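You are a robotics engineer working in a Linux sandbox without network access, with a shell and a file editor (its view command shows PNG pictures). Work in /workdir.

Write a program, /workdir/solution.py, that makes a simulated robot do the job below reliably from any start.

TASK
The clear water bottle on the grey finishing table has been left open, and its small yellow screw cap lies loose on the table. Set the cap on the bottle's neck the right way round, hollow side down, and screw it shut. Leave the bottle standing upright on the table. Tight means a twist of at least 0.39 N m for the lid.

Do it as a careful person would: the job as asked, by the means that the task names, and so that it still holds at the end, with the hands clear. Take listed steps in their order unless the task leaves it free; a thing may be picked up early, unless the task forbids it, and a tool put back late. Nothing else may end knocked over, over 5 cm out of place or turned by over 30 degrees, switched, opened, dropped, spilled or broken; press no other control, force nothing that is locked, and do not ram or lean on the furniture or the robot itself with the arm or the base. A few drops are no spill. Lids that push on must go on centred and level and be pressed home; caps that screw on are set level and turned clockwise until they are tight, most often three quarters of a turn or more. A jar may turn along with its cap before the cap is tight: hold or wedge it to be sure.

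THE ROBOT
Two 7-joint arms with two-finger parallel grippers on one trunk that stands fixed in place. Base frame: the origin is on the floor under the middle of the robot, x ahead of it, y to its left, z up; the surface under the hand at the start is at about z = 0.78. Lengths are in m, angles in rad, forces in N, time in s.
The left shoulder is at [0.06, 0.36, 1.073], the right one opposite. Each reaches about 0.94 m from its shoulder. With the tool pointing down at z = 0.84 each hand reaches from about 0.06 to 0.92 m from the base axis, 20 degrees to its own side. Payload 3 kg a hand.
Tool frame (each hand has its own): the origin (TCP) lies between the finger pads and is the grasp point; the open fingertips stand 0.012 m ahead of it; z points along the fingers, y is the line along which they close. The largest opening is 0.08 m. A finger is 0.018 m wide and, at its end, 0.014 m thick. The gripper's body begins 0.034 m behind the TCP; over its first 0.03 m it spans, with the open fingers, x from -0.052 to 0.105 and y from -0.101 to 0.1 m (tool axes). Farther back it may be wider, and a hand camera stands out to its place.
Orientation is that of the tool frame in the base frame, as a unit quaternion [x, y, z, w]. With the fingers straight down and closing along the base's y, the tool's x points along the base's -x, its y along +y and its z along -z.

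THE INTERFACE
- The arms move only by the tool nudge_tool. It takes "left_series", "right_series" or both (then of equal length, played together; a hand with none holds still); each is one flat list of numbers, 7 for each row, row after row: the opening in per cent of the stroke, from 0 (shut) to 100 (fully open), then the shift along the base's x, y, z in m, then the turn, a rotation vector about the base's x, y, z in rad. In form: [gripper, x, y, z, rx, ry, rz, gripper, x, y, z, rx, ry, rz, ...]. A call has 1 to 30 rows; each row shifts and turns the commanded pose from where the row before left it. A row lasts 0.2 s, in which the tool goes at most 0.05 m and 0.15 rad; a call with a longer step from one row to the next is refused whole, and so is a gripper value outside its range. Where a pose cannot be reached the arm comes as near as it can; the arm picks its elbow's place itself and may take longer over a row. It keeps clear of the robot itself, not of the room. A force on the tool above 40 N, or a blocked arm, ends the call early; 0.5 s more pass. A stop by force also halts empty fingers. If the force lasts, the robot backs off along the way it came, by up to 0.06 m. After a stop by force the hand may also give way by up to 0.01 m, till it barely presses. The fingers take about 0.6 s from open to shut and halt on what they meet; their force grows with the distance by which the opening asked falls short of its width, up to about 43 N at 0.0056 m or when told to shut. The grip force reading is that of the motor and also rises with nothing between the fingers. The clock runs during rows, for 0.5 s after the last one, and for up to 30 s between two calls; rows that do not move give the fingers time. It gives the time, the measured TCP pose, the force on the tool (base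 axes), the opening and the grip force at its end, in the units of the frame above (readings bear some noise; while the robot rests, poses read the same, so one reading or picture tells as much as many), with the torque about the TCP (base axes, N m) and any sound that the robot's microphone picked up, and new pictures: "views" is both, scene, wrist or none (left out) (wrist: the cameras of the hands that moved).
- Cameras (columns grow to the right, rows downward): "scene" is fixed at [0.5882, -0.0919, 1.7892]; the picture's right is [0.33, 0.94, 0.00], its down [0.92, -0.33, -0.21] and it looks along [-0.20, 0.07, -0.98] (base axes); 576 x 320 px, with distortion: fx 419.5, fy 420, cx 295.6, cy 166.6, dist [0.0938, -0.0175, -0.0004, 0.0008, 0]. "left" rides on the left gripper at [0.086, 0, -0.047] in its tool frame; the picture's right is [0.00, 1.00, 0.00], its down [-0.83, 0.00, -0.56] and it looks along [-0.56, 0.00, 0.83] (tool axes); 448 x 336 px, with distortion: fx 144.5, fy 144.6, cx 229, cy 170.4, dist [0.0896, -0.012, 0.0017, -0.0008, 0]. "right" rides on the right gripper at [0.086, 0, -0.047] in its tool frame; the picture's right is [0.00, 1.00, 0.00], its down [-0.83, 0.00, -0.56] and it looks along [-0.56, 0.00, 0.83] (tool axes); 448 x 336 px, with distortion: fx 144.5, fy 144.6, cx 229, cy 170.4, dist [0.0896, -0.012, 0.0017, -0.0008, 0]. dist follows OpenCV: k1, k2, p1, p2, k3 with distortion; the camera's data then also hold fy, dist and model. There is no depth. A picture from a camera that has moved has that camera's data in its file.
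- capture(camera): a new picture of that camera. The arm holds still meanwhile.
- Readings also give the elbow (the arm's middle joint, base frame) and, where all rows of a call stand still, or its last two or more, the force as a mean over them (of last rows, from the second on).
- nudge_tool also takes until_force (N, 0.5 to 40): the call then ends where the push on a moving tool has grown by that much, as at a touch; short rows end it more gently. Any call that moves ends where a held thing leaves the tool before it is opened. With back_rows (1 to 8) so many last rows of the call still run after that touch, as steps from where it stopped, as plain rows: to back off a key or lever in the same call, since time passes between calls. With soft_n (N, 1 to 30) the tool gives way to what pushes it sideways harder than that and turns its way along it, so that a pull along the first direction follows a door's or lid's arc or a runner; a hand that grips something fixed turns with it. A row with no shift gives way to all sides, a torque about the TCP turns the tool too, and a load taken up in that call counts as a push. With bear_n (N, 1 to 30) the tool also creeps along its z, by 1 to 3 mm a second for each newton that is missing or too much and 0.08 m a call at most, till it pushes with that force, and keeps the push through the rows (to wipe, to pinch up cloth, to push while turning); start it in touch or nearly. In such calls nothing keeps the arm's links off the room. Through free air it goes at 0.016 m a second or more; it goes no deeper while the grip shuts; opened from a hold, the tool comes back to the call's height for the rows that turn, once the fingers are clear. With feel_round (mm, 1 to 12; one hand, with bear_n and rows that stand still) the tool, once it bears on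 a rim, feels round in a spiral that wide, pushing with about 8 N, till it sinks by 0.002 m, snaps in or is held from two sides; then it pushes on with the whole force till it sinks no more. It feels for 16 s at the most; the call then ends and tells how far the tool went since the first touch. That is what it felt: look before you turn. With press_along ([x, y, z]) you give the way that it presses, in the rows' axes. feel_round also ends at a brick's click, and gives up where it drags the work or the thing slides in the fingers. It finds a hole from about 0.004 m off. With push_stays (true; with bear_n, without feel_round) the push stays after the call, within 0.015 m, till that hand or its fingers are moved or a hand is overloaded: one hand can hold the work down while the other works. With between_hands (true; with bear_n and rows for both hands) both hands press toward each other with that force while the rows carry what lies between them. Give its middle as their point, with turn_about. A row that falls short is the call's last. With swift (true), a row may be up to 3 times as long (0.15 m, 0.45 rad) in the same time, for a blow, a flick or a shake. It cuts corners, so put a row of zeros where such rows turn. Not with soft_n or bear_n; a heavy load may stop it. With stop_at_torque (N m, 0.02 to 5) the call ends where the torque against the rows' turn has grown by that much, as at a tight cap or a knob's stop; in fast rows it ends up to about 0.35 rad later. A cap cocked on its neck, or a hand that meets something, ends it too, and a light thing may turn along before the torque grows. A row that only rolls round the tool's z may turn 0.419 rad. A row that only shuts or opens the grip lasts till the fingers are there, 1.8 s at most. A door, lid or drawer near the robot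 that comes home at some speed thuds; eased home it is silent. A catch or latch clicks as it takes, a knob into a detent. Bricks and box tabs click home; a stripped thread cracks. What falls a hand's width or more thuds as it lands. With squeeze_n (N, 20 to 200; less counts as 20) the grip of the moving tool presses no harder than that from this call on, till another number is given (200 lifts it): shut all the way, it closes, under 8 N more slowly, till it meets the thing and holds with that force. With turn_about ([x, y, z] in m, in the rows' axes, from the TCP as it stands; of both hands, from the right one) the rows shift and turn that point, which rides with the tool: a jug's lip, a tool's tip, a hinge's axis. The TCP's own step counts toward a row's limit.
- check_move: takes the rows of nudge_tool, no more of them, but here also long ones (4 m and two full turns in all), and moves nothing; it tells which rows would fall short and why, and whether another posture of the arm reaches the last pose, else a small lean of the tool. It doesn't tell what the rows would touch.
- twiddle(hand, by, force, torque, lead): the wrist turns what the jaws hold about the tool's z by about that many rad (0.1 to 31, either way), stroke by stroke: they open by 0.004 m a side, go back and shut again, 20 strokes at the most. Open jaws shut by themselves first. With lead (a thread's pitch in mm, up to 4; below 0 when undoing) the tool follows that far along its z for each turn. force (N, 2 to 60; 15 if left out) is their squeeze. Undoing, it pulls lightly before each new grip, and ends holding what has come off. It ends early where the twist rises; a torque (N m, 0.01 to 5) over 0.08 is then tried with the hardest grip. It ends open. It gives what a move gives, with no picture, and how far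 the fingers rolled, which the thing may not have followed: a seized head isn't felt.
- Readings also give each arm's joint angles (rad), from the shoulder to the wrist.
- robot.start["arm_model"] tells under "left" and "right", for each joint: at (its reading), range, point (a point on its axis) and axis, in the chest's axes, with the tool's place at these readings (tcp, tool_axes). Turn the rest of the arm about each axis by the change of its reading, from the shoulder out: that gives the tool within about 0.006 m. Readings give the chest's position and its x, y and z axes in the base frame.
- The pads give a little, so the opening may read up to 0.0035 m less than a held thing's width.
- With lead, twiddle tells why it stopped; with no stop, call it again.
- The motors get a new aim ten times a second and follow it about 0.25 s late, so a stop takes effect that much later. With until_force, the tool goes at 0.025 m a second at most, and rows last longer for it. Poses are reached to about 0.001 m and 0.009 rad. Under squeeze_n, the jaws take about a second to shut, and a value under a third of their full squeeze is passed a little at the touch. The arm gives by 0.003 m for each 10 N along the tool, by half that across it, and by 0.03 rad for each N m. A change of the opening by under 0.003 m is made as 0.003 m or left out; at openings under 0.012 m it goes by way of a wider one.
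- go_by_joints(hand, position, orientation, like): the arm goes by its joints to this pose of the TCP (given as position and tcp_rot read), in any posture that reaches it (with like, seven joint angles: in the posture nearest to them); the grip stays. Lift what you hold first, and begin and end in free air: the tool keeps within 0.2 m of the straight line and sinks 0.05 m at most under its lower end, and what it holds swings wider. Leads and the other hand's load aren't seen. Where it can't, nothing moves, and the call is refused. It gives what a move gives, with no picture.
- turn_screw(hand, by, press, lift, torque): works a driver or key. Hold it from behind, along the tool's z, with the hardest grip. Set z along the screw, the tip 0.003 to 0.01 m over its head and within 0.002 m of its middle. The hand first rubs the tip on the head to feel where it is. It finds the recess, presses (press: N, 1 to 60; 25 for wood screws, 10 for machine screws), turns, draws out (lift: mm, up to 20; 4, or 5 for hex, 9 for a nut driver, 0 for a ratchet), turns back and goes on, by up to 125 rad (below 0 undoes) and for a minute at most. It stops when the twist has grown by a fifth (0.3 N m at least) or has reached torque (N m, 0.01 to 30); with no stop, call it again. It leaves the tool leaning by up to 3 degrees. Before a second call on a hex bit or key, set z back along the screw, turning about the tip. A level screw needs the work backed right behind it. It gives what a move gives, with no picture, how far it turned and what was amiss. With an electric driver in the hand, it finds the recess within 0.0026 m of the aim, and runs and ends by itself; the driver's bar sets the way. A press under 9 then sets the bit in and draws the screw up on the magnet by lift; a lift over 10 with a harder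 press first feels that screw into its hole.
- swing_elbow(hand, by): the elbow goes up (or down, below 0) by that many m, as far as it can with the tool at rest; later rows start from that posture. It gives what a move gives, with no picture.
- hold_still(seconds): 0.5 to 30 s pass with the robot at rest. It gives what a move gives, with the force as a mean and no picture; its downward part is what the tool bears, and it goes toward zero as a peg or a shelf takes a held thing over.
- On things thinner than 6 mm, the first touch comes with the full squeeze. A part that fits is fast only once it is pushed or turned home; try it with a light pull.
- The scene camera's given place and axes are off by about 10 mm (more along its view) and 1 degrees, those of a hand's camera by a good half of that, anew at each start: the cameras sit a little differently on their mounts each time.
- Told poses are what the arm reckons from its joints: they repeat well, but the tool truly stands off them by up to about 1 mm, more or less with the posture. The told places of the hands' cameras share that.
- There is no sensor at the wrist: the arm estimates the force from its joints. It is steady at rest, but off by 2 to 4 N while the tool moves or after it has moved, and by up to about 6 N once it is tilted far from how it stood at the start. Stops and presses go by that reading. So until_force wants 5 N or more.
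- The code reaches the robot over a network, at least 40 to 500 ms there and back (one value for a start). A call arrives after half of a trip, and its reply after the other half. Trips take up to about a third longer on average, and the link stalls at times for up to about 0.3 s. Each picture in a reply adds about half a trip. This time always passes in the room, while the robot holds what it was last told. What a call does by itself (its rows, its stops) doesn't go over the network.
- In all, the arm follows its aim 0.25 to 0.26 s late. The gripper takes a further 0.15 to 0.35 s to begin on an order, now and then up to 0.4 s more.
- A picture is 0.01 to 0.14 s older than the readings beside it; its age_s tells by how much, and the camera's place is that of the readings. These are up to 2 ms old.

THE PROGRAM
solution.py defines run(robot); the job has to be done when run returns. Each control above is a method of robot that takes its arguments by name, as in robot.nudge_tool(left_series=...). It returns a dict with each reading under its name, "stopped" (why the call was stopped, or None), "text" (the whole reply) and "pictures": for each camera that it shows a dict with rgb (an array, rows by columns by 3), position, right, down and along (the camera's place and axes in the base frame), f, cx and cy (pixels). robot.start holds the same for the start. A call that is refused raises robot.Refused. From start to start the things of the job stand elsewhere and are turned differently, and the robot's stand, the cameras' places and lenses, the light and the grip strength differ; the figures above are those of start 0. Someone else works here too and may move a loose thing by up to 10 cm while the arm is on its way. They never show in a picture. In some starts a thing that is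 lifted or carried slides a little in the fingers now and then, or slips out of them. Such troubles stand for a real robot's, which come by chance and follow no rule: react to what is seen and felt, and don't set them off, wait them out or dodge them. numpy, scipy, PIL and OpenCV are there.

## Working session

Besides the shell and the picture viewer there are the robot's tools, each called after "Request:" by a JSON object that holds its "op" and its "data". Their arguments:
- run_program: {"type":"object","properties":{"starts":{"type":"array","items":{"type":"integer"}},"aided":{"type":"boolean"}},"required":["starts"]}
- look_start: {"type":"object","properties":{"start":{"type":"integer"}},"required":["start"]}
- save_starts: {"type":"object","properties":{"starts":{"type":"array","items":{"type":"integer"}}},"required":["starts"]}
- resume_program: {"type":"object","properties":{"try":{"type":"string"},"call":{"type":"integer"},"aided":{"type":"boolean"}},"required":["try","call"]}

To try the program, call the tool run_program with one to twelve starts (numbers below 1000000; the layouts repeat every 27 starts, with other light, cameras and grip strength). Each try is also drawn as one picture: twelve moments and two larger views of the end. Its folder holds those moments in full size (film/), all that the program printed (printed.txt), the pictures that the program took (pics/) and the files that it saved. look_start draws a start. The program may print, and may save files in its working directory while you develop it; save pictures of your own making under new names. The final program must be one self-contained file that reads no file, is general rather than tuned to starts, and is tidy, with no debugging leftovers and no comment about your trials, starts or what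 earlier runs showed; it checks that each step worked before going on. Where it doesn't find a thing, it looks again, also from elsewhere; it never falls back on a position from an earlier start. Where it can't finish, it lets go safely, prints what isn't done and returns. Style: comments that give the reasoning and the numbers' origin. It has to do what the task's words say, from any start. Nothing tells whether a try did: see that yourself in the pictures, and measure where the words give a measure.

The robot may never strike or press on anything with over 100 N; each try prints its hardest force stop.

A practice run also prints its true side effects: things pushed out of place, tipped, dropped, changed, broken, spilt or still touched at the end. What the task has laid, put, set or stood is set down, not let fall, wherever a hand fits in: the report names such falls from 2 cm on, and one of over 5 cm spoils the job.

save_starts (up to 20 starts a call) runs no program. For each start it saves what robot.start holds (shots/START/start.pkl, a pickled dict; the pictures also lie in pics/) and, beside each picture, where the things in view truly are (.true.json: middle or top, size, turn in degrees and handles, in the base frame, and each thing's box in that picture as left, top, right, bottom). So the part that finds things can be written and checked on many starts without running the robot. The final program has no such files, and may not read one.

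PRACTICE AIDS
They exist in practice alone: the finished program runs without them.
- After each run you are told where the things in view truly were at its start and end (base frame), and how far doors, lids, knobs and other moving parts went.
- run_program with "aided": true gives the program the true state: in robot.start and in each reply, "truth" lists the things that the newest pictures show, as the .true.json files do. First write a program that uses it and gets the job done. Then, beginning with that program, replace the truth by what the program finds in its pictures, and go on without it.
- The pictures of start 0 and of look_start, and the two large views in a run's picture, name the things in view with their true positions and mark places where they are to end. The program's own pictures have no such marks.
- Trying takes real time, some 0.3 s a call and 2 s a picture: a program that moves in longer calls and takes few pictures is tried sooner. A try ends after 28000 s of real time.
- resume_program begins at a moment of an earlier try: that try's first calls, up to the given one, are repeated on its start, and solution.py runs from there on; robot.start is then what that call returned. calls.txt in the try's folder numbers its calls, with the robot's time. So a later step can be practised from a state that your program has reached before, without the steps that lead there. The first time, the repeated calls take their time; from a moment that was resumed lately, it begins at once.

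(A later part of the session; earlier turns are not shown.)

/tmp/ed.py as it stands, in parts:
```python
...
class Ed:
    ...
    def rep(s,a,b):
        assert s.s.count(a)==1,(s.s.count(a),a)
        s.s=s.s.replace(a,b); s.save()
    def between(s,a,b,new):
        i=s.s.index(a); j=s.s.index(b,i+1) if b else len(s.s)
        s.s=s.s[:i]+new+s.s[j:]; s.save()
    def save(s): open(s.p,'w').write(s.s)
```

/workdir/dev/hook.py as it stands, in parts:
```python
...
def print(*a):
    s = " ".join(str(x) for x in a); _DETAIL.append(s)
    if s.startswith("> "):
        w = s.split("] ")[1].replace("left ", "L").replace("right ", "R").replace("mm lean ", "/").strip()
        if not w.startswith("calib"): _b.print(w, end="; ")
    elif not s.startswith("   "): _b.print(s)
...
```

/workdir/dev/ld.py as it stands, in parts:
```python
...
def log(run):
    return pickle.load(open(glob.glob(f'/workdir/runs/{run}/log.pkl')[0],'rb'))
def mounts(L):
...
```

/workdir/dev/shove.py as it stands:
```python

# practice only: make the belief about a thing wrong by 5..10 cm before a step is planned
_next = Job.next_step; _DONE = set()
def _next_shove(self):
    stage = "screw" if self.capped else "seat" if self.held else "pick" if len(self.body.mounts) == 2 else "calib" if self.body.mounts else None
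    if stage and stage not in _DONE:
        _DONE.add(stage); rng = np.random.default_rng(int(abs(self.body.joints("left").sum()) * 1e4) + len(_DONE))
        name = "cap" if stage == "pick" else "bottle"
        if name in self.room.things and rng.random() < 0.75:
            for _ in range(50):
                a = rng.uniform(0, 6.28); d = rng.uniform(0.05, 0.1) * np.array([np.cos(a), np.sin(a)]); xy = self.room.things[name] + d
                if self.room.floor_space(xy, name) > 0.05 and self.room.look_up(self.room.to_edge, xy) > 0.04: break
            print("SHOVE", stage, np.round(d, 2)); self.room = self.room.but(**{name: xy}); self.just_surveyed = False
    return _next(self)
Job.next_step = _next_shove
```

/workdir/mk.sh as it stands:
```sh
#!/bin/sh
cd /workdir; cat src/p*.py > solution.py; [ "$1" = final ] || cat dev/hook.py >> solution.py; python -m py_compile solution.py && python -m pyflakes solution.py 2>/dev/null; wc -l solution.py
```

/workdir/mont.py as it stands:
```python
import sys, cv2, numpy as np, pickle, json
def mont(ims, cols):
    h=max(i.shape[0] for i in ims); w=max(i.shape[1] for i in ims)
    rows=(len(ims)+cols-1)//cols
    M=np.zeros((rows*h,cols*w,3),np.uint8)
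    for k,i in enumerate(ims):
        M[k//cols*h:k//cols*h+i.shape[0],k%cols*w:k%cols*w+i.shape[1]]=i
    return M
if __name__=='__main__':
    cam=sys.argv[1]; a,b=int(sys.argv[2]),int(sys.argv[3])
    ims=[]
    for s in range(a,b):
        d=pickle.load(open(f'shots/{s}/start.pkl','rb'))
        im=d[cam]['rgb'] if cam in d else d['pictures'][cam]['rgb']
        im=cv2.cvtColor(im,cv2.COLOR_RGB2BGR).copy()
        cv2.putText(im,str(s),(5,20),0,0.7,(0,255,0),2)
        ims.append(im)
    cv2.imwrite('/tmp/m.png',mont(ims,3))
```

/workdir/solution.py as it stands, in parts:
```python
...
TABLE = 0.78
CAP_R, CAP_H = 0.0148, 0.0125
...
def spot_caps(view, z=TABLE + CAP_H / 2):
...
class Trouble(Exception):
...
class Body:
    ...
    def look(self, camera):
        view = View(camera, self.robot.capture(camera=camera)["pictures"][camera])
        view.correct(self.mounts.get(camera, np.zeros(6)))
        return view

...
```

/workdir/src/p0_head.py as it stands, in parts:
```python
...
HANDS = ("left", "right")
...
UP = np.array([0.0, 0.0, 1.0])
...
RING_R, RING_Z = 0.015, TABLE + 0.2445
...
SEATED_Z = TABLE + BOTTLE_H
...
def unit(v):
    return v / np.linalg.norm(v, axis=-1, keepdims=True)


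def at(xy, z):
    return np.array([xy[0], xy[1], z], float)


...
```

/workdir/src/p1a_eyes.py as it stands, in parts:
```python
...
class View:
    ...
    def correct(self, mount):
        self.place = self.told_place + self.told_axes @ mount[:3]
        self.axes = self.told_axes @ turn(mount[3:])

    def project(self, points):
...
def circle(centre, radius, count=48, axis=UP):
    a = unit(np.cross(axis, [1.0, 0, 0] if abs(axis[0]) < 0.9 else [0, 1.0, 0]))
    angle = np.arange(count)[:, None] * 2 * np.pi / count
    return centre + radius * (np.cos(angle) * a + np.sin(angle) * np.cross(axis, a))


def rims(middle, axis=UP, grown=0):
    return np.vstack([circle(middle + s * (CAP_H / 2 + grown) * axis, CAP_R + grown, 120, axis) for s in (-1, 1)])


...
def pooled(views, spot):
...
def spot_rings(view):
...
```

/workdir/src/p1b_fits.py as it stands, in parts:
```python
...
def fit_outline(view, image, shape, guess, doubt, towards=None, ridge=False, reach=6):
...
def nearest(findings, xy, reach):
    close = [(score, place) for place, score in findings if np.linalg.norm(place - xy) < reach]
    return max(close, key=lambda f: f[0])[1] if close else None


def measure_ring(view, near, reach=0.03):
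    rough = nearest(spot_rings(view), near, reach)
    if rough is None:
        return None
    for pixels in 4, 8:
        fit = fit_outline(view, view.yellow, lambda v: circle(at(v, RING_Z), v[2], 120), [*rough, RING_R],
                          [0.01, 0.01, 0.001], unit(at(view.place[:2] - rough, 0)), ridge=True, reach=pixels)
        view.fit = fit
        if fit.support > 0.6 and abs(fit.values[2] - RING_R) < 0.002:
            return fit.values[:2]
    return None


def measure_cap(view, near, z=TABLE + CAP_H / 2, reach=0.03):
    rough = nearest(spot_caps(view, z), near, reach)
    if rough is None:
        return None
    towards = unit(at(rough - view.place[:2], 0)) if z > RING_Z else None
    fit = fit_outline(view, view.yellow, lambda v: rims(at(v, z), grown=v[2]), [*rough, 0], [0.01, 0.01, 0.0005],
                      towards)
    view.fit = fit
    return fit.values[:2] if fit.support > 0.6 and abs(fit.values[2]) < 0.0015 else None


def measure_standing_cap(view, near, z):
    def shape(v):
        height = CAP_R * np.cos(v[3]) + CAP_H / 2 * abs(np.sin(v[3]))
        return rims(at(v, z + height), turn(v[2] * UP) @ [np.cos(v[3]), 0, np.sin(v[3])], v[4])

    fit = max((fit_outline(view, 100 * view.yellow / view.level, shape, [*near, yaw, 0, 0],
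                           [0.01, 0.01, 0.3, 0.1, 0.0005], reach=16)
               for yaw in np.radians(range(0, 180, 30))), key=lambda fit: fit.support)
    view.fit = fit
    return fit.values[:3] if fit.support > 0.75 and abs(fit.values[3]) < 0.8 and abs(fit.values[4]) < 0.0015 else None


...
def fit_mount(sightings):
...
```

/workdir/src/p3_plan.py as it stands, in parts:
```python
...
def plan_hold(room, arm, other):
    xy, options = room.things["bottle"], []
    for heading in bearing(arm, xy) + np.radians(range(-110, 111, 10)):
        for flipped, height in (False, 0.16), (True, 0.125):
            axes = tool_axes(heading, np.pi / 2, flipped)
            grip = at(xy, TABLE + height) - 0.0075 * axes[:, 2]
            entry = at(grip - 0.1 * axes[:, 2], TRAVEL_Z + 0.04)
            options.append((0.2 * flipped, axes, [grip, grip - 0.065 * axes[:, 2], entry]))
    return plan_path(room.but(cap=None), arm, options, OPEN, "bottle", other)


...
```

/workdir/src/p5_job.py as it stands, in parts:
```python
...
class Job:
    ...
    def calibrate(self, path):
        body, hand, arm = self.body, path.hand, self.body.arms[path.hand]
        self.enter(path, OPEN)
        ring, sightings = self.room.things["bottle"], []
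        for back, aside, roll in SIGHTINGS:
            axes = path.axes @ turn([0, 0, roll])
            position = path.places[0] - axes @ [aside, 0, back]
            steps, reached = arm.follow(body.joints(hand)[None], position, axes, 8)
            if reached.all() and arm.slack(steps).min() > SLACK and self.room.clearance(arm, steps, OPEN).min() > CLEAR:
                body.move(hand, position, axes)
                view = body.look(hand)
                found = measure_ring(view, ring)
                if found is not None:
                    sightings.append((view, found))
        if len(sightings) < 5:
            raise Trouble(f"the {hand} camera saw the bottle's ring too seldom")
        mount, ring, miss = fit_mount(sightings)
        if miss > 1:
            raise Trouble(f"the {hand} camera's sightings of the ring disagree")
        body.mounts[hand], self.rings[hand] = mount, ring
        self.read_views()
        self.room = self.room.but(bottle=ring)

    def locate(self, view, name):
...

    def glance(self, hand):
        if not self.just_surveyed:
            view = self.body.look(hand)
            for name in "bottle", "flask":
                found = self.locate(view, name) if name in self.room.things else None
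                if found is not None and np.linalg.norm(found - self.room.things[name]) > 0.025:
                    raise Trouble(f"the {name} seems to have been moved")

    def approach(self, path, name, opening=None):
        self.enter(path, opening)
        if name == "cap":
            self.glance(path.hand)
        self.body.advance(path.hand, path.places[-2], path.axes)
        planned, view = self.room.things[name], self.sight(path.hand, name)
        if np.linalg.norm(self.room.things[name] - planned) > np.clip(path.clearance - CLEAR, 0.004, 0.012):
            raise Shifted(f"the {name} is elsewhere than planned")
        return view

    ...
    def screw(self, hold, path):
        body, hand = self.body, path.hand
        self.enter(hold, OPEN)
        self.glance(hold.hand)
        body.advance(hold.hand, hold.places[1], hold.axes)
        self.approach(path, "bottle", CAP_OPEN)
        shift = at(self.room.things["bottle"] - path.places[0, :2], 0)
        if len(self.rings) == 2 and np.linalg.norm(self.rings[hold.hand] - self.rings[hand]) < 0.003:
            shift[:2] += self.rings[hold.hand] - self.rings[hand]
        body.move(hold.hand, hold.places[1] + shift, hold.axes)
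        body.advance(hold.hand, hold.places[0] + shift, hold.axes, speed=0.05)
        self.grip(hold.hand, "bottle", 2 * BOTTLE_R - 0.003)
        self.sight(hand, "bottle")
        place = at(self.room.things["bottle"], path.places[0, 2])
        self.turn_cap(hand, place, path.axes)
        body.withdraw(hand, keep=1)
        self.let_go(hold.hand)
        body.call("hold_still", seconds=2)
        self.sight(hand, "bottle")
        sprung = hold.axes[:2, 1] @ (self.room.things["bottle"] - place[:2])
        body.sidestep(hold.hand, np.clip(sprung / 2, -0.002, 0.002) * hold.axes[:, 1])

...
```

```bash
cd /workdir; cat runs/031_start167/detail.txt; echo; head -40 runs/031_start163/detail.txt; cat dev/ld.py dev/tm.py dev/t28.py
```

```text
> [0 t=0] survey 
> [11 t=10] calibrate left 45mm lean 0
   mount n=8 [ 1.7  4.9 -8.5 12.2  4.5 -1.3] miss 0.39px [ 0.1 -0.6]
> [32 t=39] calibrate right 45mm lean 0
   measure_ring #43 None  (17.3, 1.0)
   measure_ring #45 None  (18.0, 1.0)
   measure_ring #47 None  (17.8, 1.0)
   measure_ring #49 None  (17.1, 1.0)
   measure_ring #51 None  (17.9, 1.0)
Trouble: the right camera saw the bottle's ring too seldom.
> [53 t=70] survey 
saw cap [0.4621 0.1137] 0.78 true (array([0.466, 0.112, 0.786]), 0)
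> [65 t=85] calibrate right 42mm lean 0
   measure_ring #75 None  (17.3, 1.0)
   measure_ring #77 None  (18.0, 1.0)
   measure_ring #79 None  (17.9, 1.0)
   measure_ring #81 None  (17.5, 1.0)
   measure_ring #83 None  (17.9, 1.0)
Trouble: the right camera saw the bottle's ring too seldom.
> [85 t=114] survey 
saw cap [0.4649 0.1108] 0.78 true (array([0.466, 0.112, 0.786]), 0)
> [112 t=153] calibrate right 42mm lean 0
   measure_ring #126 None  (17.1, 1.0)
   measure_ring #128 None  (17.9, 1.0)
   measure_ring #130 None  (17.9, 1.0)
   measure_ring #132 None  (17.3, 1.0)
   measure_ring #134 None  (18.0, 1.0)
Trouble: the right camera saw the bottle's ring too seldom.
> [136 t=188] survey 
saw cap [0.4654 0.1105] 0.78 true (array([0.466, 0.112, 0.786]), 0)
> [160 t=222] calibrate right 36mm lean 20
   measure_ring #173 None  None
   measure_ring #175 None  (18.4, 1.0)
   measure_ring #177 None  (18.1, 1.0)
   measure_ring #179 None  (17.1, 1.0)
   measure_ring #181 None  (18.2, 1.0)
Trouble: the right camera saw the bottle's ring too seldom.
Not done: the cap is not on the bottle.
end: {'cap': ([0.466, 0.112, 0.786], 0)} []

> [0 t=0] survey 
> [11 t=12] calibrate left 36mm lean 20
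   measure_ring #21 None  None
   measure_ring #23 None  None
   measure_ring #25 None  None
   measure_ring #29 None  None
   measure_ring #31 None  None
Trouble: the left camera saw the bottle's ring too seldom.
> [35 t=46] survey 
saw cap [0.734  0.1516] 0.78 true (array([0.734, 0.154, 0.786]), 0)
> [59 t=79] calibrate left 81mm lean 20
   mount n=8 [ -0.8  10.1   0.1 -10.4   4.    1. ] miss 0.46px [2.  0.4]
SHOVE calib [0.04 0.05]
> [84 t=114] calibrate right 45mm lean 0
   measure_ring #92 None  None
   measure_ring #94 None  None
   measure_ring #96 None  None
   measure_ring #98 None  None
   measure_ring #100 None  None
   measure_ring #102 None  None
   measure_ring #104 None  None
Trouble: the right camera saw the bottle's ring too seldom.
> [104 t=144] survey 
saw cap [0.7263 0.1482] 0.78 true (array([0.734, 0.154, 0.786]), 0)
> [118 t=160] calibrate right 45mm lean 0
   mount n=8 [ 7.8  1.6 -6.8 -1.9 -2.8 -1.9] miss 0.30px [-0.2  1.4]
> [139 t=188] pick_cap left 56mm lean 25
   glance {'bottle': array([ 0.683, -0.131]), 'cap': array([0.729, 0.154]), 'flask': array([ 0.602, -0.058])}
   measure_ring #147 None  None
   measure_ring #147 None  None
   measure_flask #147 [ 0.6048 -0.0559] err [-0.2  2.1]mm (1.3, 0.46)
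   measure_cap #149 [0.7356 0.1531] err [ 1.6 -0.9]mm (0.3, 1.0)
   touch #153 True [0.7364 0.1535 0.7954] model 781.6
   ## cap [0.725 0.174 0.846] -> [0.698 0.218 0.786] tilt 180 at call 158 t=223.1
   ## call 158 nudge_tool stopped: stopped in row 7 (left hand): the held thing left the tool; the commanded pose is now the measured one
   ## call 158 heard: thud
Trouble: what was held has left the fingers.
> [163 t=232] survey 
saw cap [0.6967 0.2207] 0.78 true (array([0.698, 0.218, 0.786]), 180)
> [174 t=243] pick_cap left 56mm lean 25
import glob,pickle,numpy as np,sys,os
sys.path.insert(0,'/workdir')
from mont import mont
src=''.join(open(f).read() for f in sorted(glob.glob('/workdir/src/p*.py')))
exec(compile(src,'sol','exec'),globals())
np.set_printoptions(precision=3,suppress=True,linewidth=200)
def survey(s):
    D=pickle.load(open(glob.glob(f'/workdir/runs/00[789]_start{s}/survey.pkl')[0],'rb'))
    D['T']={t['name']:t for t in D['truth']}
    return D
def log(run):
    return pickle.load(open(glob.glob(f'/workdir/runs/{run}/log.pkl')[0],'rb'))
def mounts(L):
    M={}
    for h in HANDS:
        P=[e for e in L if e['kind']=='pic' and e['step']=='calibrate '+h]
        if not P: continue
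        b=P[0]['true']['bottle'][0][:2]; S=[]
        for e in P:
            v=View(h,e['pic']); r=measure_ring(v,b)
            if r is not None: S.append((v,r))
        if len(S)>4: M[h]=fit_mount(S)[0]
    return M
def last_read(L,e):
    return [x for x in L if x['kind']!='pic' and x['n']<e['n']][-1]['r']
# room as read from the k-th survey of a run; draws the map
from ld import *
def job_at(run,k):
    D=log(run); L=D['log']
    class R: start=D['start']
    J=Job(R); groups=[]
    for e in L:
        if e['kind']=='pic' and e['step'].startswith('survey'):
            if e['cam']=='scene': groups.append([])
            groups[-1].append(e)
    for h in HANDS:
        P=[e for e in L if e['kind']=='pic' and e['step'].startswith('calibrate '+h) and e['n']<groups[k][0]['n']]
        if P:
            J.views=[View(e['cam'],e['pic']) for e in groups[0]]; J.read_views()
            S=[(v,r) for v in (View(h,e['pic']) for e in P) for r in [measure_ring(v,J.room.things['bottle'])] if r is not None]
            if len(S)>4: J.body.mounts[h]=fit_mount(S)[0]
    J.views=[View(e['cam'],e['pic']) for e in groups[k]]; J.read_views()
    return J,groups[k]
def draw(room):
    im=np.zeros(room.to_edge.shape+(3,),np.uint8); im[room.to_edge>0]=150; im[room.to_clutter==0]=(200,60,60)
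    for n,xy in room.things.items():
        cv2.circle(im,(int((xy[1]-GRID_Y[0])/CELL),int((xy[0]-GRID_X[0])/CELL)),int(SHAPES[n][0][0]/CELL),dict(bottle=(120,200,255),flask=(160,0,220),cap=(255,255,0))[n],-1)
    return im[::-1,::-1].copy()
if __name__=='__main__':
    from PIL import Image
    rows=[]
    for a in sys.argv[1:]:
        run,k=a.split(':'); J,G=job_at(run,int(k)); print(run,J.room.things,J.room.under_cap,{n:t[:2] for n,t in G[-1]['true'].items()})
        ims=[cv2.resize(draw(J.room),(512,336))]+[np.asarray(e['pic']['rgb'])[...,:3] for e in G[-2:]]
        rows.append(np.hstack(ims))
    Image.fromarray(np.vstack(rows)).save('/tmp/m.png')
from tm import *
import time
for a in sys.argv[1:]:
    run,k=a.split(':'); J,G=job_at(run,int(k)); t=time.time()
    p=plan_job(J.room,J.body.arms)
    print(run,J.room.things,J.room.off_clutter(J.room.things['cap']),'%.0fs'%(time.time()-t))
    if p:
        for n,x in p.paths.items(): print('  ',n,x.hand,'%.2f'%x.cost,'%.3f'%x.clearance,round(np.degrees(lean_of(x.axes))),x.places[0],x.places[2])
```

```bash
cd /workdir/dev; cat > t40.py <<'E'
from ld import *
from PIL import Image
for run,lo,hi in (('031_start167',32,53),('031_start163',11,35)):
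    L=log(run)['log']
    P=[e for e in L if e['kind']=='pic' and lo<e['n']<=hi]
    G=[e for e in L if e['kind']=='pic' and e['n']<=11]
    print(run,'pooled',pooled([View(e['cam'],e['pic']) for e in G],spot_rings))
    for e in G: print('   ',e['cam'],[(xy.round(3),round(s,2)) for xy,s in spot_rings(View(e['cam'],e['pic']))])
    S=[]
    for e in P:
        v=View(e['cam'],e['pic']); b=e['true']['bottle'][0][:2]
        sp=spot_rings(v)
        rough=nearest(sp,b,.05)
        if rough is None: print(e['n'],'none',sp); continue
        fit = fit_outline(v, v.yellow, lambda q: circle(at(q, RING_Z), q[2], 120), [*rough, RING_R],[0.01, 0.01, 0.001], unit(at(v.place[:2] - rough, 0)), ridge=True, reach=4)
        print(e['n'],b,[(xy.round(3),round(s,2)) for xy,s in sp],fit.values*1e3,fit.support)
        S.append((v,fit.values[:2]))
    print(fit_mount(S))
    Image.fromarray(np.vstack([np.hstack([np.asarray(e['pic']['rgb'])[...,:3] for e in P[i:i+4]]) for i in (0,4) if len(P[i:i+4])==4])).save(f'/tmp/{run}.png')
E
OMP_NUM_THREADS=1 python t40.py; cd ..; grep -h "mount n=" runs/0[23]*/detail.txt | awk '{print}' | python -c "
import sys,re,numpy as np
A=[];
for l in sys.stdin:
    m=re.search(r'n=(\d+) \[(.*?)\] miss ([\d.]+)',l); A.append([int(m[1]),*map(float,m[2].split()),float(m[3])])
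A=np.array(A); print(len(A)); print(A.mean(0).round(2)); print(A.std(0).round(2)); print(A.min(0)); print(A.max(0))"
```

```text
031_start167 pooled Found(xy=array([0.574, 0.013]), score=np.float64(0.44038863320881827))
    scene [(array([ 0.558, -0.012]), 0.15)]
    right [(array([0.576, 0.022]), 0.16)]
    left [(array([0.568, 0.006]), 0.08), (array([0.41 , 0.172]), 0.05)]
    left [(array([0.576, 0.01 ]), 0.22), (array([0.542, 0.16 ]), 0.06)]
    right [(array([0.564, 0.02 ]), 0.07)]
39 [0.573 0.003] [(array([0.566, 0.   ]), 0.08), (array([0.466, 0.024]), 0.06)] [567.663   1.849  16.244] 1.0
41 [0.573 0.003] [(array([0.568, 0.008]), 0.1), (array([0.488, 0.07 ]), 0.05)] [569.955   7.359  16.591] 1.0
43 [0.573 0.003] [(array([0.58 , 0.004]), 0.16), (array([0.442, 0.074]), 0.05)] [581.601   3.955  17.283] 1.0
45 [0.573 0.003] [(array([0.564, 0.002]), 0.07), (array([0.534, 0.048]), 0.05)] [561.116   3.832  17.953] 1.0
47 [0.573 0.003] [(array([0.57 , 0.006]), 0.1), (array([0.474, 0.006]), 0.06), (array([0.768, 0.046]), 0.03)] [573.103   7.832  17.841] 1.0
49 [0.573 0.003] [(array([0.574, 0.01 ]), 0.14), (array([ 0.476, -0.03 ]), 0.06)] [574.687  11.435  17.065] 1.0
51 [0.573 0.003] [(array([ 0.57, -0.01]), 0.09), (array([0.52 , 0.022]), 0.06)] [570.866  -6.356  17.867] 1.0
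53 [0.573 0.003] [(array([ 0.57 , -0.004]), 0.08), (array([ 0.512, -0.004]), 0.05)] [570.741  -1.971  16.4  ] 1.0
(array([-0.003, -0.001,  0.023, -0.001,  0.003,  0.006]), array([0.573, 0.003]), np.float64(0.4371821351434164))
031_start163 pooled Found(xy=array([ 0.667, -0.122]), score=np.float64(0.16237360553774047))
    scene []
    left [(array([ 0.654, -0.114]), 0.09), (array([ 0.772, -0.208]), 0.04), (array([0.524, 0.196]), 0.04)]
    right [(array([ 0.542, -0.042]), 0.05), (array([ 0.672, -0.142]), 0.04)]
    left [(array([ 0.668, -0.114]), 0.1), (array([0.634, 0.172]), 0.03)]
    right [(array([ 0.682, -0.14 ]), 0.08), (array([ 0.664, -0.044]), 0.05)]
21 [ 0.683 -0.132] [(array([ 0.696, -0.134]), 0.14), (array([0.73 , 0.004]), 0.03)] [ 696.913 -133.707   14.753] 1.0
23 [ 0.683 -0.132] [(array([ 0.69 , -0.142]), 0.08), (array([ 0.7  , -0.042]), 0.04)] [ 690.425 -142.477   14.663] 1.0
25 [ 0.683 -0.132] [(array([ 0.692, -0.144]), 0.09), (array([ 0.718, -0.098]), 0.04)] [ 690.986 -143.992   14.49 ] 1.0
27 [ 0.683 -0.132] [(array([ 0.692, -0.136]), 0.12), (array([ 0.694, -0.036]), 0.04)] [ 693.317 -137.013   14.945] 1.0
29 [ 0.683 -0.132] [(array([ 0.696, -0.134]), 0.15), (array([ 0.716, -0.03 ]), 0.04)] [ 696.144 -133.12    14.804] 1.0
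31 [ 0.683 -0.132] [(array([ 0.698, -0.128]), 0.14), (array([0.736, 0.01 ]), 0.04)] [ 696.889 -127.824   14.575] 1.0
33 [ 0.683 -0.132] [(array([ 0.692, -0.124]), 0.12), (array([ 0.856, -0.278]), 0.04)] [ 691.491 -124.408   14.697] 1.0
35 [ 0.683 -0.132] [(array([ 0.692, -0.122]), 0.12)] [ 692.906 -121.682   14.584] 1.0
(array([-0.   ,  0.009, -0.   , -0.015,  0.005, -0.006]), array([ 0.685, -0.132]), np.float64(0.33298942633422257))
133
[ 7.83  0.47 -0.13 -0.65 -1.42  3.48  0.03  0.27]
[0.45 3.48 3.41 6.3  6.27 5.79 5.48 0.1 ]
[  5.   -10.5  -14.3  -16.   -15.7  -10.6  -12.7    0.06]
[ 8.   11.5  10.1  18.6  13.1  15.9  12.8   0.58]
```

```bash
cd /workdir; cd dev; cat > t41.py <<'E'
from ld import *
from PIL import Image
ims=[]
for d in sorted(glob.glob('/workdir/runs/029_*')+glob.glob('/workdir/runs/03[01]_*')):
    run=os.path.basename(d); D=log(run); L=D['log']
    M={}
    for h in HANDS:
        P=[e for e in L if e['kind']=='pic' and e['step'].startswith('calibrate '+h)][-8:]
        S=[(v,r) for v,e in ((View(h,e['pic']),e) for e in P) for r in [measure_ring(v,e['true']['bottle'][0][:2])] if r is not None]
        if len(S)>4: M[h]=fit_mount(S)[0]
    for e in L:
        if e['kind']=='pic' and e['step'].startswith('screw '+e['cam']):
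            v=View(e['cam'],e['pic']); v.correct(M.get(e['cam'],np.zeros(6))); b=e['true']['bottle'][0][:2]
            out=[]
            for off in (0,0),(.005,.005),(-.005,.005):
                fit=fit_outline(v,v.yellow,lambda q: rims(at(q,SEATED_Z),grown=q[2]),[*(b+off),0],[.01,.01,.0005],UP,reach=10)
                out.append((((fit.values-[*b,0])*1e3).round(1),round(fit.support,2)))
            uv=v.project(at(b,SEATED_Z))
            print(run,e['n'],v.place[2].round(3),uv.round(),out)
            im=np.asarray(e['pic']['rgb'])[...,:3].copy(); ims.append(im)
Image.fromarray(np.vstack([np.hstack(ims[i:i+4]) for i in (0,4,8)])).save('/tmp/m.png')
E
OMP_NUM_THREADS=1 python t41.py
```

```text
029_start110 101 1.072 [220.  -3.] [(array([-0.4, -2.7,  0.1]), np.float64(0.83)), (array([-0.4, -2.6,  0.1]), np.float64(0.83)), (array([-0.5, -2.8,  0.1]), np.float64(0.81))]
029_start115 98 1.063 [225.  27.] [(array([-0.4, -0.2,  0. ]), np.float64(0.94)), (array([-0.3, -0.2,  0. ]), np.float64(0.92)), (array([-0.4, -0.1,  0. ]), np.float64(0.94))]
029_start138 194 1.059 [234.  34.] [(array([ 1.4,  2.9, -0.2]), np.float64(0.94)), (array([ 1.5,  3.1, -0.2]), np.float64(0.94)), (array([ 1.4,  2.9, -0.2]), np.float64(0.94))]
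029_start139 117 1.068 [229.  10.] [(array([ 0.3,  0.8, -0.2]), np.float64(0.83)), (array([ 0.3,  1.2, -0.3]), np.float64(0.81)), (array([ 0.3,  1.1, -0.2]), np.float64(0.81))]
029_start140 108 1.062 [227.  26.] [(array([-0.3, -0.7, -0.1]), np.float64(0.83)), (array([-0.2, -1. , -0.1]), np.float64(0.81)), (array([-1.1,  1.1, -0.2]), np.float64(0.83))]
029_start141 113 1.237 [230. 218.] [(array([-2. ,  0.3,  0.2]), np.float64(1.0)), (array([-2. ,  0.3,  0.2]), np.float64(1.0)), (array([-2. ,  0.3,  0.2]), np.float64(1.0))]
029_start142 118 1.074 [228. -11.] [(array([ 1. , -2.7,  0. ]), np.float64(0.83)), (array([ 1.1, -3.1, -0. ]), np.float64(0.81)), (array([ 1. , -2.7,  0. ]), np.float64(0.81))]
029_start143 111 1.069 [224.   9.] [(array([-1.8, -3.4, -0.1]), np.float64(0.83)), (array([-1.8, -3.4, -0.1]), np.float64(0.83)), (array([-1.8, -3.5, -0.2]), np.float64(0.81))]
029_start144 258 1.061 [227.  37.] [(array([ 3.6, -4.9, -0.4]), np.float64(0.89)), (array([ 3.5, -4.7, -0.4]), np.float64(0.92)), (array([ 3.6, -4.9, -0.4]), np.float64(0.92))]
029_start145 100 1.057 [226.  37.] [(array([ 1.8, -1. , -0.1]), np.float64(0.83)), (array([ 1.6, -0.9, -0.1]), np.float64(0.83)), (array([ 1.2, -0.8, -0.1]), np.float64(0.83))]
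029_start146 182 1.057 [228.  39.] [(array([ 3. , -5. ,  0.2]), np.float64(0.92)), (array([ 2.8, -4.7,  0.2]), np.float64(0.92)), (array([ 2.7, -4.5,  0.2]), np.float64(0.92))]
029_start147 126 1.06 [224.  27.] [(array([ 0.8, -0.6, -0.2]), np.float64(0.83)), (array([ 2.1, -0.8, -0.3]), np.float64(0.81)), (array([ 1.1, -0.6, -0.2]), np.float64(0.81))]
030_start148 157 1.059 [228.  34.] [(array([ 1.3,  4.9, -0.4]), np.float64(0.83)), (array([ 1.4,  5.2, -0.4]), np.float64(0.89)), (array([ 1.4,  5.1, -0.4]), np.float64(0.86))]
030_start149 195 1.062 [229.  21.] [(array([-1.3,  0.8,  0. ]), np.float64(0.89)), (array([-1.3,  0.8,  0. ]), np.float64(0.86)), (array([-1.4,  0.8,  0. ]), np.float64(0.86))]
030_start150 132 1.059 [225.  33.] [(array([-0.1, -4.9, -0.1]), np.float64(0.89)), (array([-0.1, -5.7, -0.1]), np.float64(0.92)), (array([-0.1, -4.4, -0.1]), np.float64(0.92))]
030_start151 147 1.058 [232.  38.] [(array([-0.9,  1.9, -0.3]), np.float64(0.83)), (array([-0.3,  0.7, -0.2]), np.float64(0.81)), (array([-1.3,  2.8, -0.3]), np.float64(0.83))]
030_start152 190 1.061 [233.  31.] [(array([ 0.2, -2.5, -0.2]), np.float64(1.0)), (array([ 0.2, -2.6, -0.2]), np.float64(0.97)), (array([ 0.2, -2.4, -0.2]), np.float64(1.0))]
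030_start153 138 1.065 [228.  20.] [(array([-9. ,  0.1, -0.5]), np.float64(0.75)), (array([-8.7,  0.2, -0.5]), np.float64(0.75)), (array([-8.7,  0.2, -0.5]), np.float64(0.75))]
030_start154 130 1.07 [223.  11.] [(array([-0.1, -1.8, -0.5]), np.float64(0.83)), (array([-0.1, -1.7, -0.5]), np.float64(0.83)), (array([-0.3, -2.1, -0.5]), np.float64(0.81))]
030_start155 165 1.061 [230.  28.] [(array([ 0.6,  0.3, -0.1]), np.float64(0.92)), (array([ 0.6,  0.4, -0.1]), np.float64(0.92)), (array([ 0.5,  0.5, -0.1]), np.float64(0.92))]
030_start156 363 1.059 [218.  33.] [(array([-0.4,  0.6, -0. ]), np.float64(0.94)), (array([-0.4,  0.6, -0. ]), np.float64(0.92)), (array([-0.5,  0.6, -0. ]), np.float64(0.92))]
030_start158 136 1.072 [232.   7.] [(array([-3.4, -0.3, -0.4]), np.float64(0.83)), (array([-3.3, -0.3, -0.4]), np.float64(0.81)), (array([-3.4, -0.3, -0.4]), np.float64(0.81))]
031_start160 197 1.063 [102. -42.] [(array([-0.3,  0.3, -0. ]), np.float64(0.25)), (array([-0.4,  0.5, -0. ]), np.float64(0.22)), (array([-5.,  5.,  0.]), np.float64(0.0))]
031_start161 141 1.069 [ 424. -139.] [(array([0., 0., 0.]), np.float64(0.0)), (array([5., 5., 0.]), np.float64(0.0)), (array([-5.,  5.,  0.]), np.float64(0.0))]
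031_start162 103 1.067 [223.  33.] [(array([ 0.5, -1.8, -0.3]), np.float64(0.89)), (array([ 0.3, -1.1, -0.3]), np.float64(0.86)), (array([-1.7,  4.6, -0.5]), np.float64(0.83))]
031_start163 361 1.063 [281.  10.] [(array([ 3.5, -5.5, -0.3]), np.float64(0.61)), (array([ 3.3, -5.3, -0.3]), np.float64(0.61)), (array([ 2.5, -4.3, -0.3]), np.float64(0.61))]
031_start163 385 1.062 [218.  18.] [(array([ 2.2, -7. , -0.4]), np.float64(0.72)), (array([ 2.1, -6.9, -0.4]), np.float64(0.67)), (array([ 2.1, -7. , -0.4]), np.float64(0.67))]
031_start163 410 1.063 [221.  27.] [(array([-1.5, -3.5, -0. ]), np.float64(0.94)), (array([-1.4, -3.4, -0. ]), np.float64(0.94)), (array([-1.5, -3.2, -0. ]), np.float64(0.92))]
031_start164 167 1.063 [73.  7.] [(array([-0.9, -2.6, -0. ]), np.float64(0.75)), (array([-0.8, -2.5, -0. ]), np.float64(0.72)), (array([-1. ,  0.6, -0.5]), np.float64(0.61))]
031_start164 185 1.063 [221.  23.] [(array([-1.5, -1.9,  0.1]), np.float64(0.86)), (array([-1.3, -1.4,  0.1]), np.float64(0.89)), (array([-1.3, -1.3,  0.1]), np.float64(0.86))]
031_start165 154 1.061 [366.   3.] [(array([ 1.3, -2.1, -0.3]), np.float64(0.64)), (array([ 0.3,  5.6, -0. ]), np.float64(0.17)), (array([ 1.5, -2.4, -0.3]), np.float64(0.64))]
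031_start165 182 1.06 [199.  33.] [(array([-5. , -0.2, -0.6]), np.float64(0.86)), (array([-4. , -0.2, -0.6]), np.float64(0.83)), (array([-6.8, -0.1, -0.5]), np.float64(0.89))]
031_start165 203 1.061 [231.  32.] [(array([-2.4, -2. ,  0. ]), np.float64(0.92)), (array([-2.3, -1.8,  0. ]), np.float64(0.92)), (array([-2.3, -1.8,  0. ]), np.float64(0.92))]
031_start166 203 1.062 [340.  -5.] [(array([ 2. , -2.6, -0.2]), np.float64(0.78)), (array([ 1.9, -2.5, -0.2]), np.float64(0.81)), (array([ 1.9, -2.4, -0.2]), np.float64(0.81))]
031_start168 193 1.242 [230. 212.] [(array([-4.5, -0.2,  0.3]), np.float64(1.0)), (array([-4.5, -0.2,  0.3]), np.float64(1.0)), (array([-4.6, -0.2,  0.3]), np.float64(1.0))]
031_start169 169 1.059 [118.  24.] [(array([ 0.6,  2.9, -0.2]), np.float64(0.83)), (array([ 0.7,  2.8, -0.2]), np.float64(0.81)), (array([ 0.5,  3. , -0.2]), np.float64(0.81))]
031_start169 191 1.059 [231.  33.] [(array([ 1.7, -2. ,  0.1]), np.float64(0.97)), (array([ 1.7, -1.9,  0.1]), np.float64(0.94)), (array([ 1.6, -1.9,  0.1]), np.float64(0.94))]
031_start170 164 1.071 [179. -56.] [(array([0., 0., 0.]), np.float64(0.0)), (array([5., 5., 0.]), np.float64(0.0)), (array([-5.,  5.,  0.]), np.float64(0.0))]
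031_start170 190 1.072 [207.   2.] [(array([ 1.8,  0.1, -0.2]), np.float64(0.81)), (array([ 1.9, -0.3, -0.2]), np.float64(0.81)), (array([ 1.8, -0.3, -0.2]), np.float64(0.78))]
031_start170 208 1.072 [227.  -3.] [(array([ 1.2, -0.9, -0. ]), np.float64(0.83)), (array([ 1.2, -1. , -0.1]), np.float64(0.81)), (array([ 1.2, -0.9, -0. ]), np.float64(0.81))]
031_start171 138 1.064 [268.  36.] [(array([ 3.7, -8.5, -0.2]), np.float64(0.78)), (array([ 1.9, -4.5, -0.3]), np.float64(0.72)), (array([ 1.7, -3.9, -0.3]), np.float64(0.72))]
031_start171 162 1.071 [242.   2.] [(array([ 4.2, -1.5, -0.2]), np.float64(0.83)), (array([ 4.6, -1.7, -0.2]), np.float64(0.81)), (array([ 4.3, -1.6, -0.2]), np.float64(0.81))]
```

View /tmp/m.png

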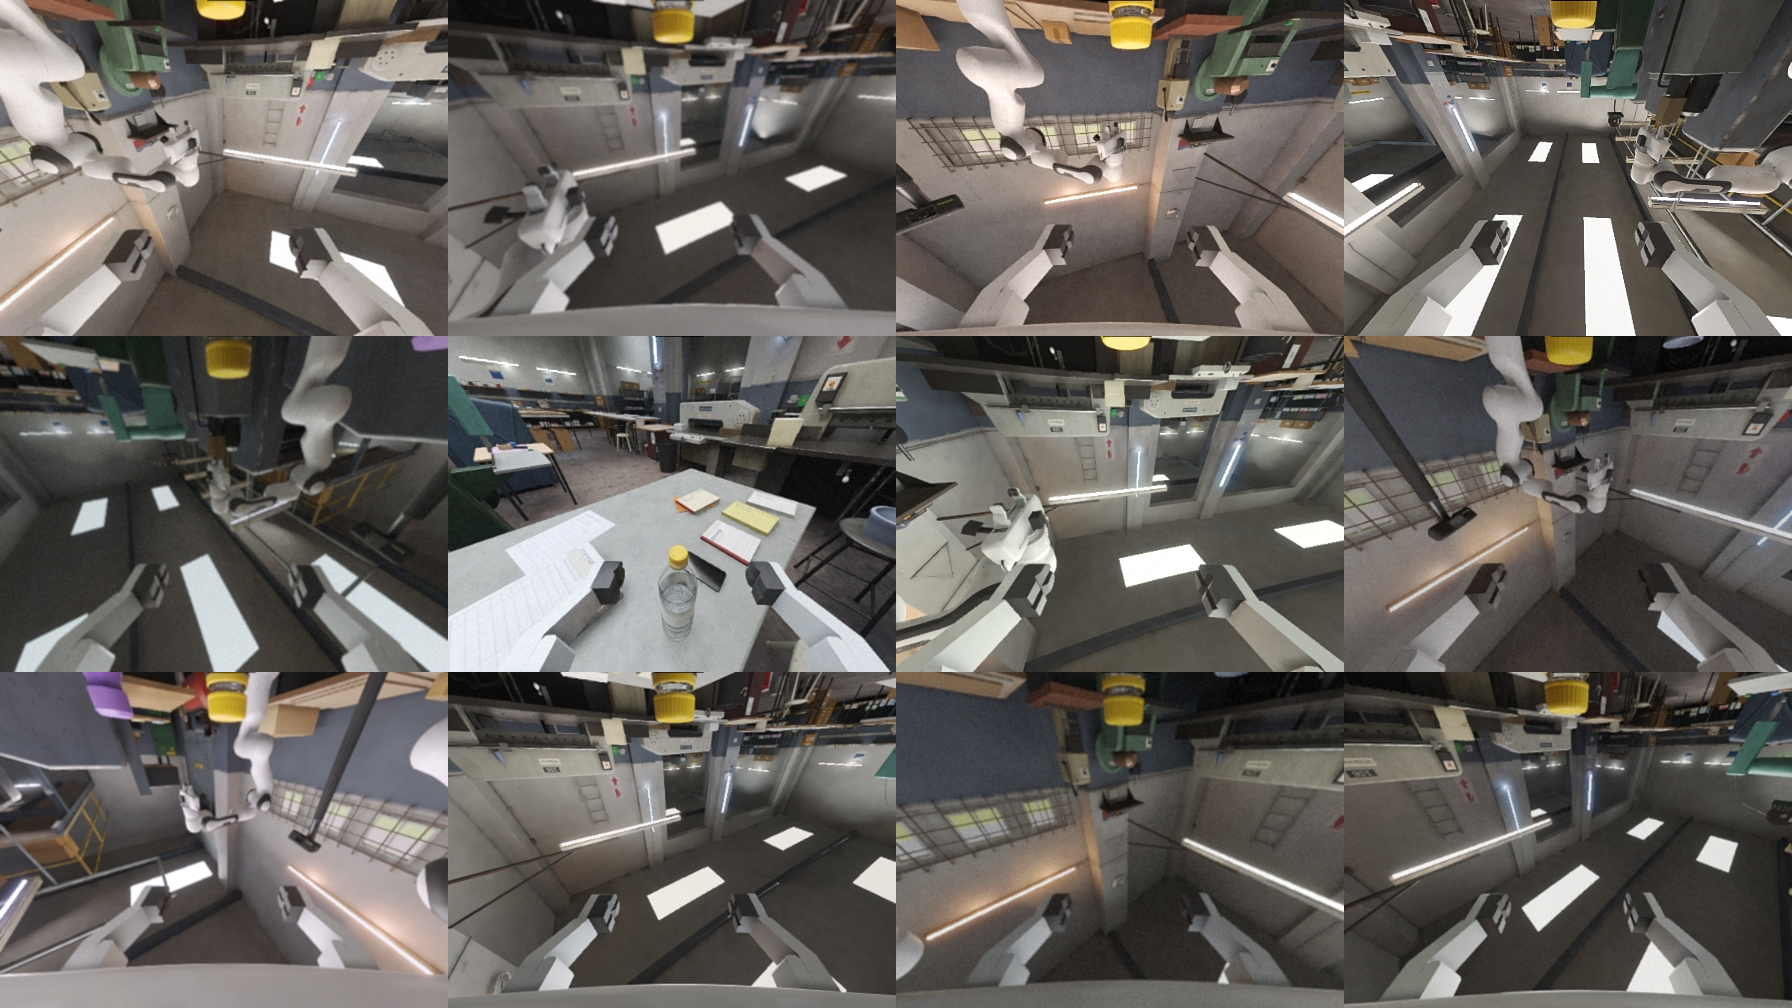

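```bash
cd /workdir; cat dev/ed.py; python - <<'E'
import sys; sys.path.insert(0,'dev')
from ed import Ed
e=Ed('src/p1b_fits.py')
e.rep("def measure_ring(view, near, reach=0.03):","def measure_ring(view, near, reach=0.03, size_error=0.002):")
e.rep("abs(fit.values[2] - RING_R) < 0.002:","abs(fit.values[2] - RING_R) < size_error:")
e.between("def measure_cap(","def measure_standing_cap(",'''def measure_cap(view, near, z=TABLE + CAP_H / 2, reach=0.03):
    rough, seated = nearest(spot_caps(view, z), near, reach), z > RING_Z
    if rough is None and not seated:
        return None
    fit = fit_outline(view, view.yellow, lambda v: rims(at(v, z), grown=v[2]), [*(near if rough is None else rough), 0],
                      [0.01, 0.01, 0.0005], UP if seated else None, reach=10 if rough is None else 6)
    view.fit = fit
    return fit.values[:2] if fit.support > 0.6 and abs(fit.values[2]) < 0.0015 else None


''')
e=Ed('src/p3_plan.py')
e.rep("TRAVEL_Z + 0.04)","TRAVEL_Z + 0.025)")
e=Ed('src/p5_job.py')
e.rep("found = measure_ring(view, ring)\n                if found is not None:\n                    sightings.append((view, found))",
"found = measure_ring(view, ring, reach=0.05, size_error=0.005)\n                if found is not None:\n                    sightings.append((view, found))")
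e.between("        if len(sightings) < 5:","        body.mounts[hand], self.rings",'''        for count in range(len(sightings), 4, -1):
            mount, ring, miss = min(map(fit_mount, itertools.combinations(sightings, count)), key=lambda fit: fit[2])
            if miss < 1:
                break
        else:
            raise Trouble(f"the {hand} camera has too few sightings of the bottle's ring that agree")
''')
e.between("    def glance(","    def approach(",'''    def glance(self, hand, in_view=None):
        if not self.just_surveyed:
            view = self.body.look(hand)
            for name in {"bottle", "flask"} & set(self.room.things):
                found = self.locate(view, name)
                if name == in_view if found is None else np.linalg.norm(found - self.room.things[name]) > 0.025:
                    raise Trouble(f"the {name} seems to have been moved")

''')
e.rep("self.glance(hold.hand)",'self.glance(hold.hand, in_view="bottle")')
E
grep -n "def measure_cap" -A12 src/p1b_fits.py; grep -n "def calibrate" -A28 src/p5_job.py; ./mk.sh; cat dev/shove.py >> solution.py
```

```text
import re
class Ed:
    def __init__(s,p): s.p='/workdir/'+p; s.s=open(s.p).read()
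    def rep(s,a,b):
        assert s.s.count(a)==1,(s.s.count(a),a)
        s.s=s.s.replace(a,b); s.save()
    def between(s,a,b,new):
        i=s.s.index(a); j=s.s.index(b,i+1) if b else len(s.s)
        s.s=s.s[:i]+new+s.s[j:]; s.save()
    def save(s): open(s.p,'w').write(s.s)
58:def measure_cap(view, near, z=TABLE + CAP_H / 2, reach=0.03):
59-    rough, seated = nearest(spot_caps(view, z), near, reach), z > RING_Z
60-    if rough is None and not seated:
61-        return None
62-    fit = fit_outline(view, view.yellow, lambda v: rims(at(v, z), grown=v[2]), [*(near if rough is None else rough), 0],
63-                      [0.01, 0.01, 0.0005], UP if seated else None, reach=10 if rough is None else 6)
64-    view.fit = fit
65-    return fit.values[:2] if fit.support > 0.6 and abs(fit.values[2]) < 0.0015 else None
66-
67-
68-def measure_standing_cap(view, near, z):
69-    def shape(v):
70-        height = CAP_R * np.cos(v[3]) + CAP_H / 2 * abs(np.sin(v[3]))
87:    def calibrate(self, path):
88-        body, hand, arm = self.body, path.hand, self.body.arms[path.hand]
89-        self.enter(path, OPEN)
90-        ring, sightings = self.room.things["bottle"], []
91-        for back, aside, roll in SIGHTINGS:
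92-            axes = path.axes @ turn([0, 0, roll])
93-            position = path.places[0] - axes @ [aside, 0, back]
94-            steps, reached = arm.follow(body.joints(hand)[None], position, axes, 8)
95-            if reached.all() and arm.slack(steps).min() > SLACK and self.room.clearance(arm, steps, OPEN).min() > CLEAR:
96-                body.move(hand, position, axes)
97-                view = body.look(hand)
98-                found = measure_ring(view, ring, reach=0.05, size_error=0.005)
99-                if found is not None:
100-                    sightings.append((view, found))
101-        for count in range(len(sightings), 4, -1):
102-            mount, ring, miss = min(map(fit_mount, itertools.combinations(sightings, count)), key=lambda fit: fit[2])
103-            if miss < 1:
104-                break
105-        else:
106-            raise Trouble(f"the {hand} camera has too few sightings of the bottle's ring that agree")
107-        body.mounts[hand], self.rings[hand] = mount, ring
108-        self.read_views()
109-        self.room = self.room.but(bottle=ring)
110-
111-    def locate(self, view, name):
112-        near = self.room.things[name]
113-        for reach in 0.03, 0.13:
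114-            if name == "flask":
115-                found = measure_flask(view, near, reach)
1589 solution.py
```

```bash
cd /workdir; python - <<'E'
import sys; sys.path.insert(0,'dev')
from ed import Ed
e=Ed('src/p1b_fits.py')
e.between("def measure_cap(","def measure_standing_cap(",'''def measure_cap(view, near, z=TABLE + CAP_H / 2, reach=0.03):
    sideways = view.place[2] < z + 0.04
    rough = near if sideways else nearest(spot_caps(view, z), near, reach)
    if rough is None:
        return None
    fit = fit_outline(view, view.yellow, lambda v: rims(at(v, z), grown=v[2]), [*rough, 0], [0.01, 0.01, 0.0005],
                      towards=UP if z > RING_Z else None, reach=10 if sideways else 6)
    view.fit = fit
    return fit.values[:2] if fit.support > 0.6 and abs(fit.values[2]) < 0.0015 else None


''')
e=Ed('src/p5_job.py')
e.between("    def glance(","    def approach(",'''    def glance(self, hand, in_view=None):
        if not self.just_surveyed:
            view = self.body.look(hand)
            for name in "bottle", "flask":
                found = self.locate(view, name) if name in self.room.things else None
                gone = name == in_view if found is None else np.linalg.norm(found - self.room.things[name]) > 0.025
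                if gone:
                    raise Trouble(f"the {name} seems to have been moved")

''')
E
./mk.sh; cat dev/shove.py >> solution.py
```

```text
1591 solution.py
```

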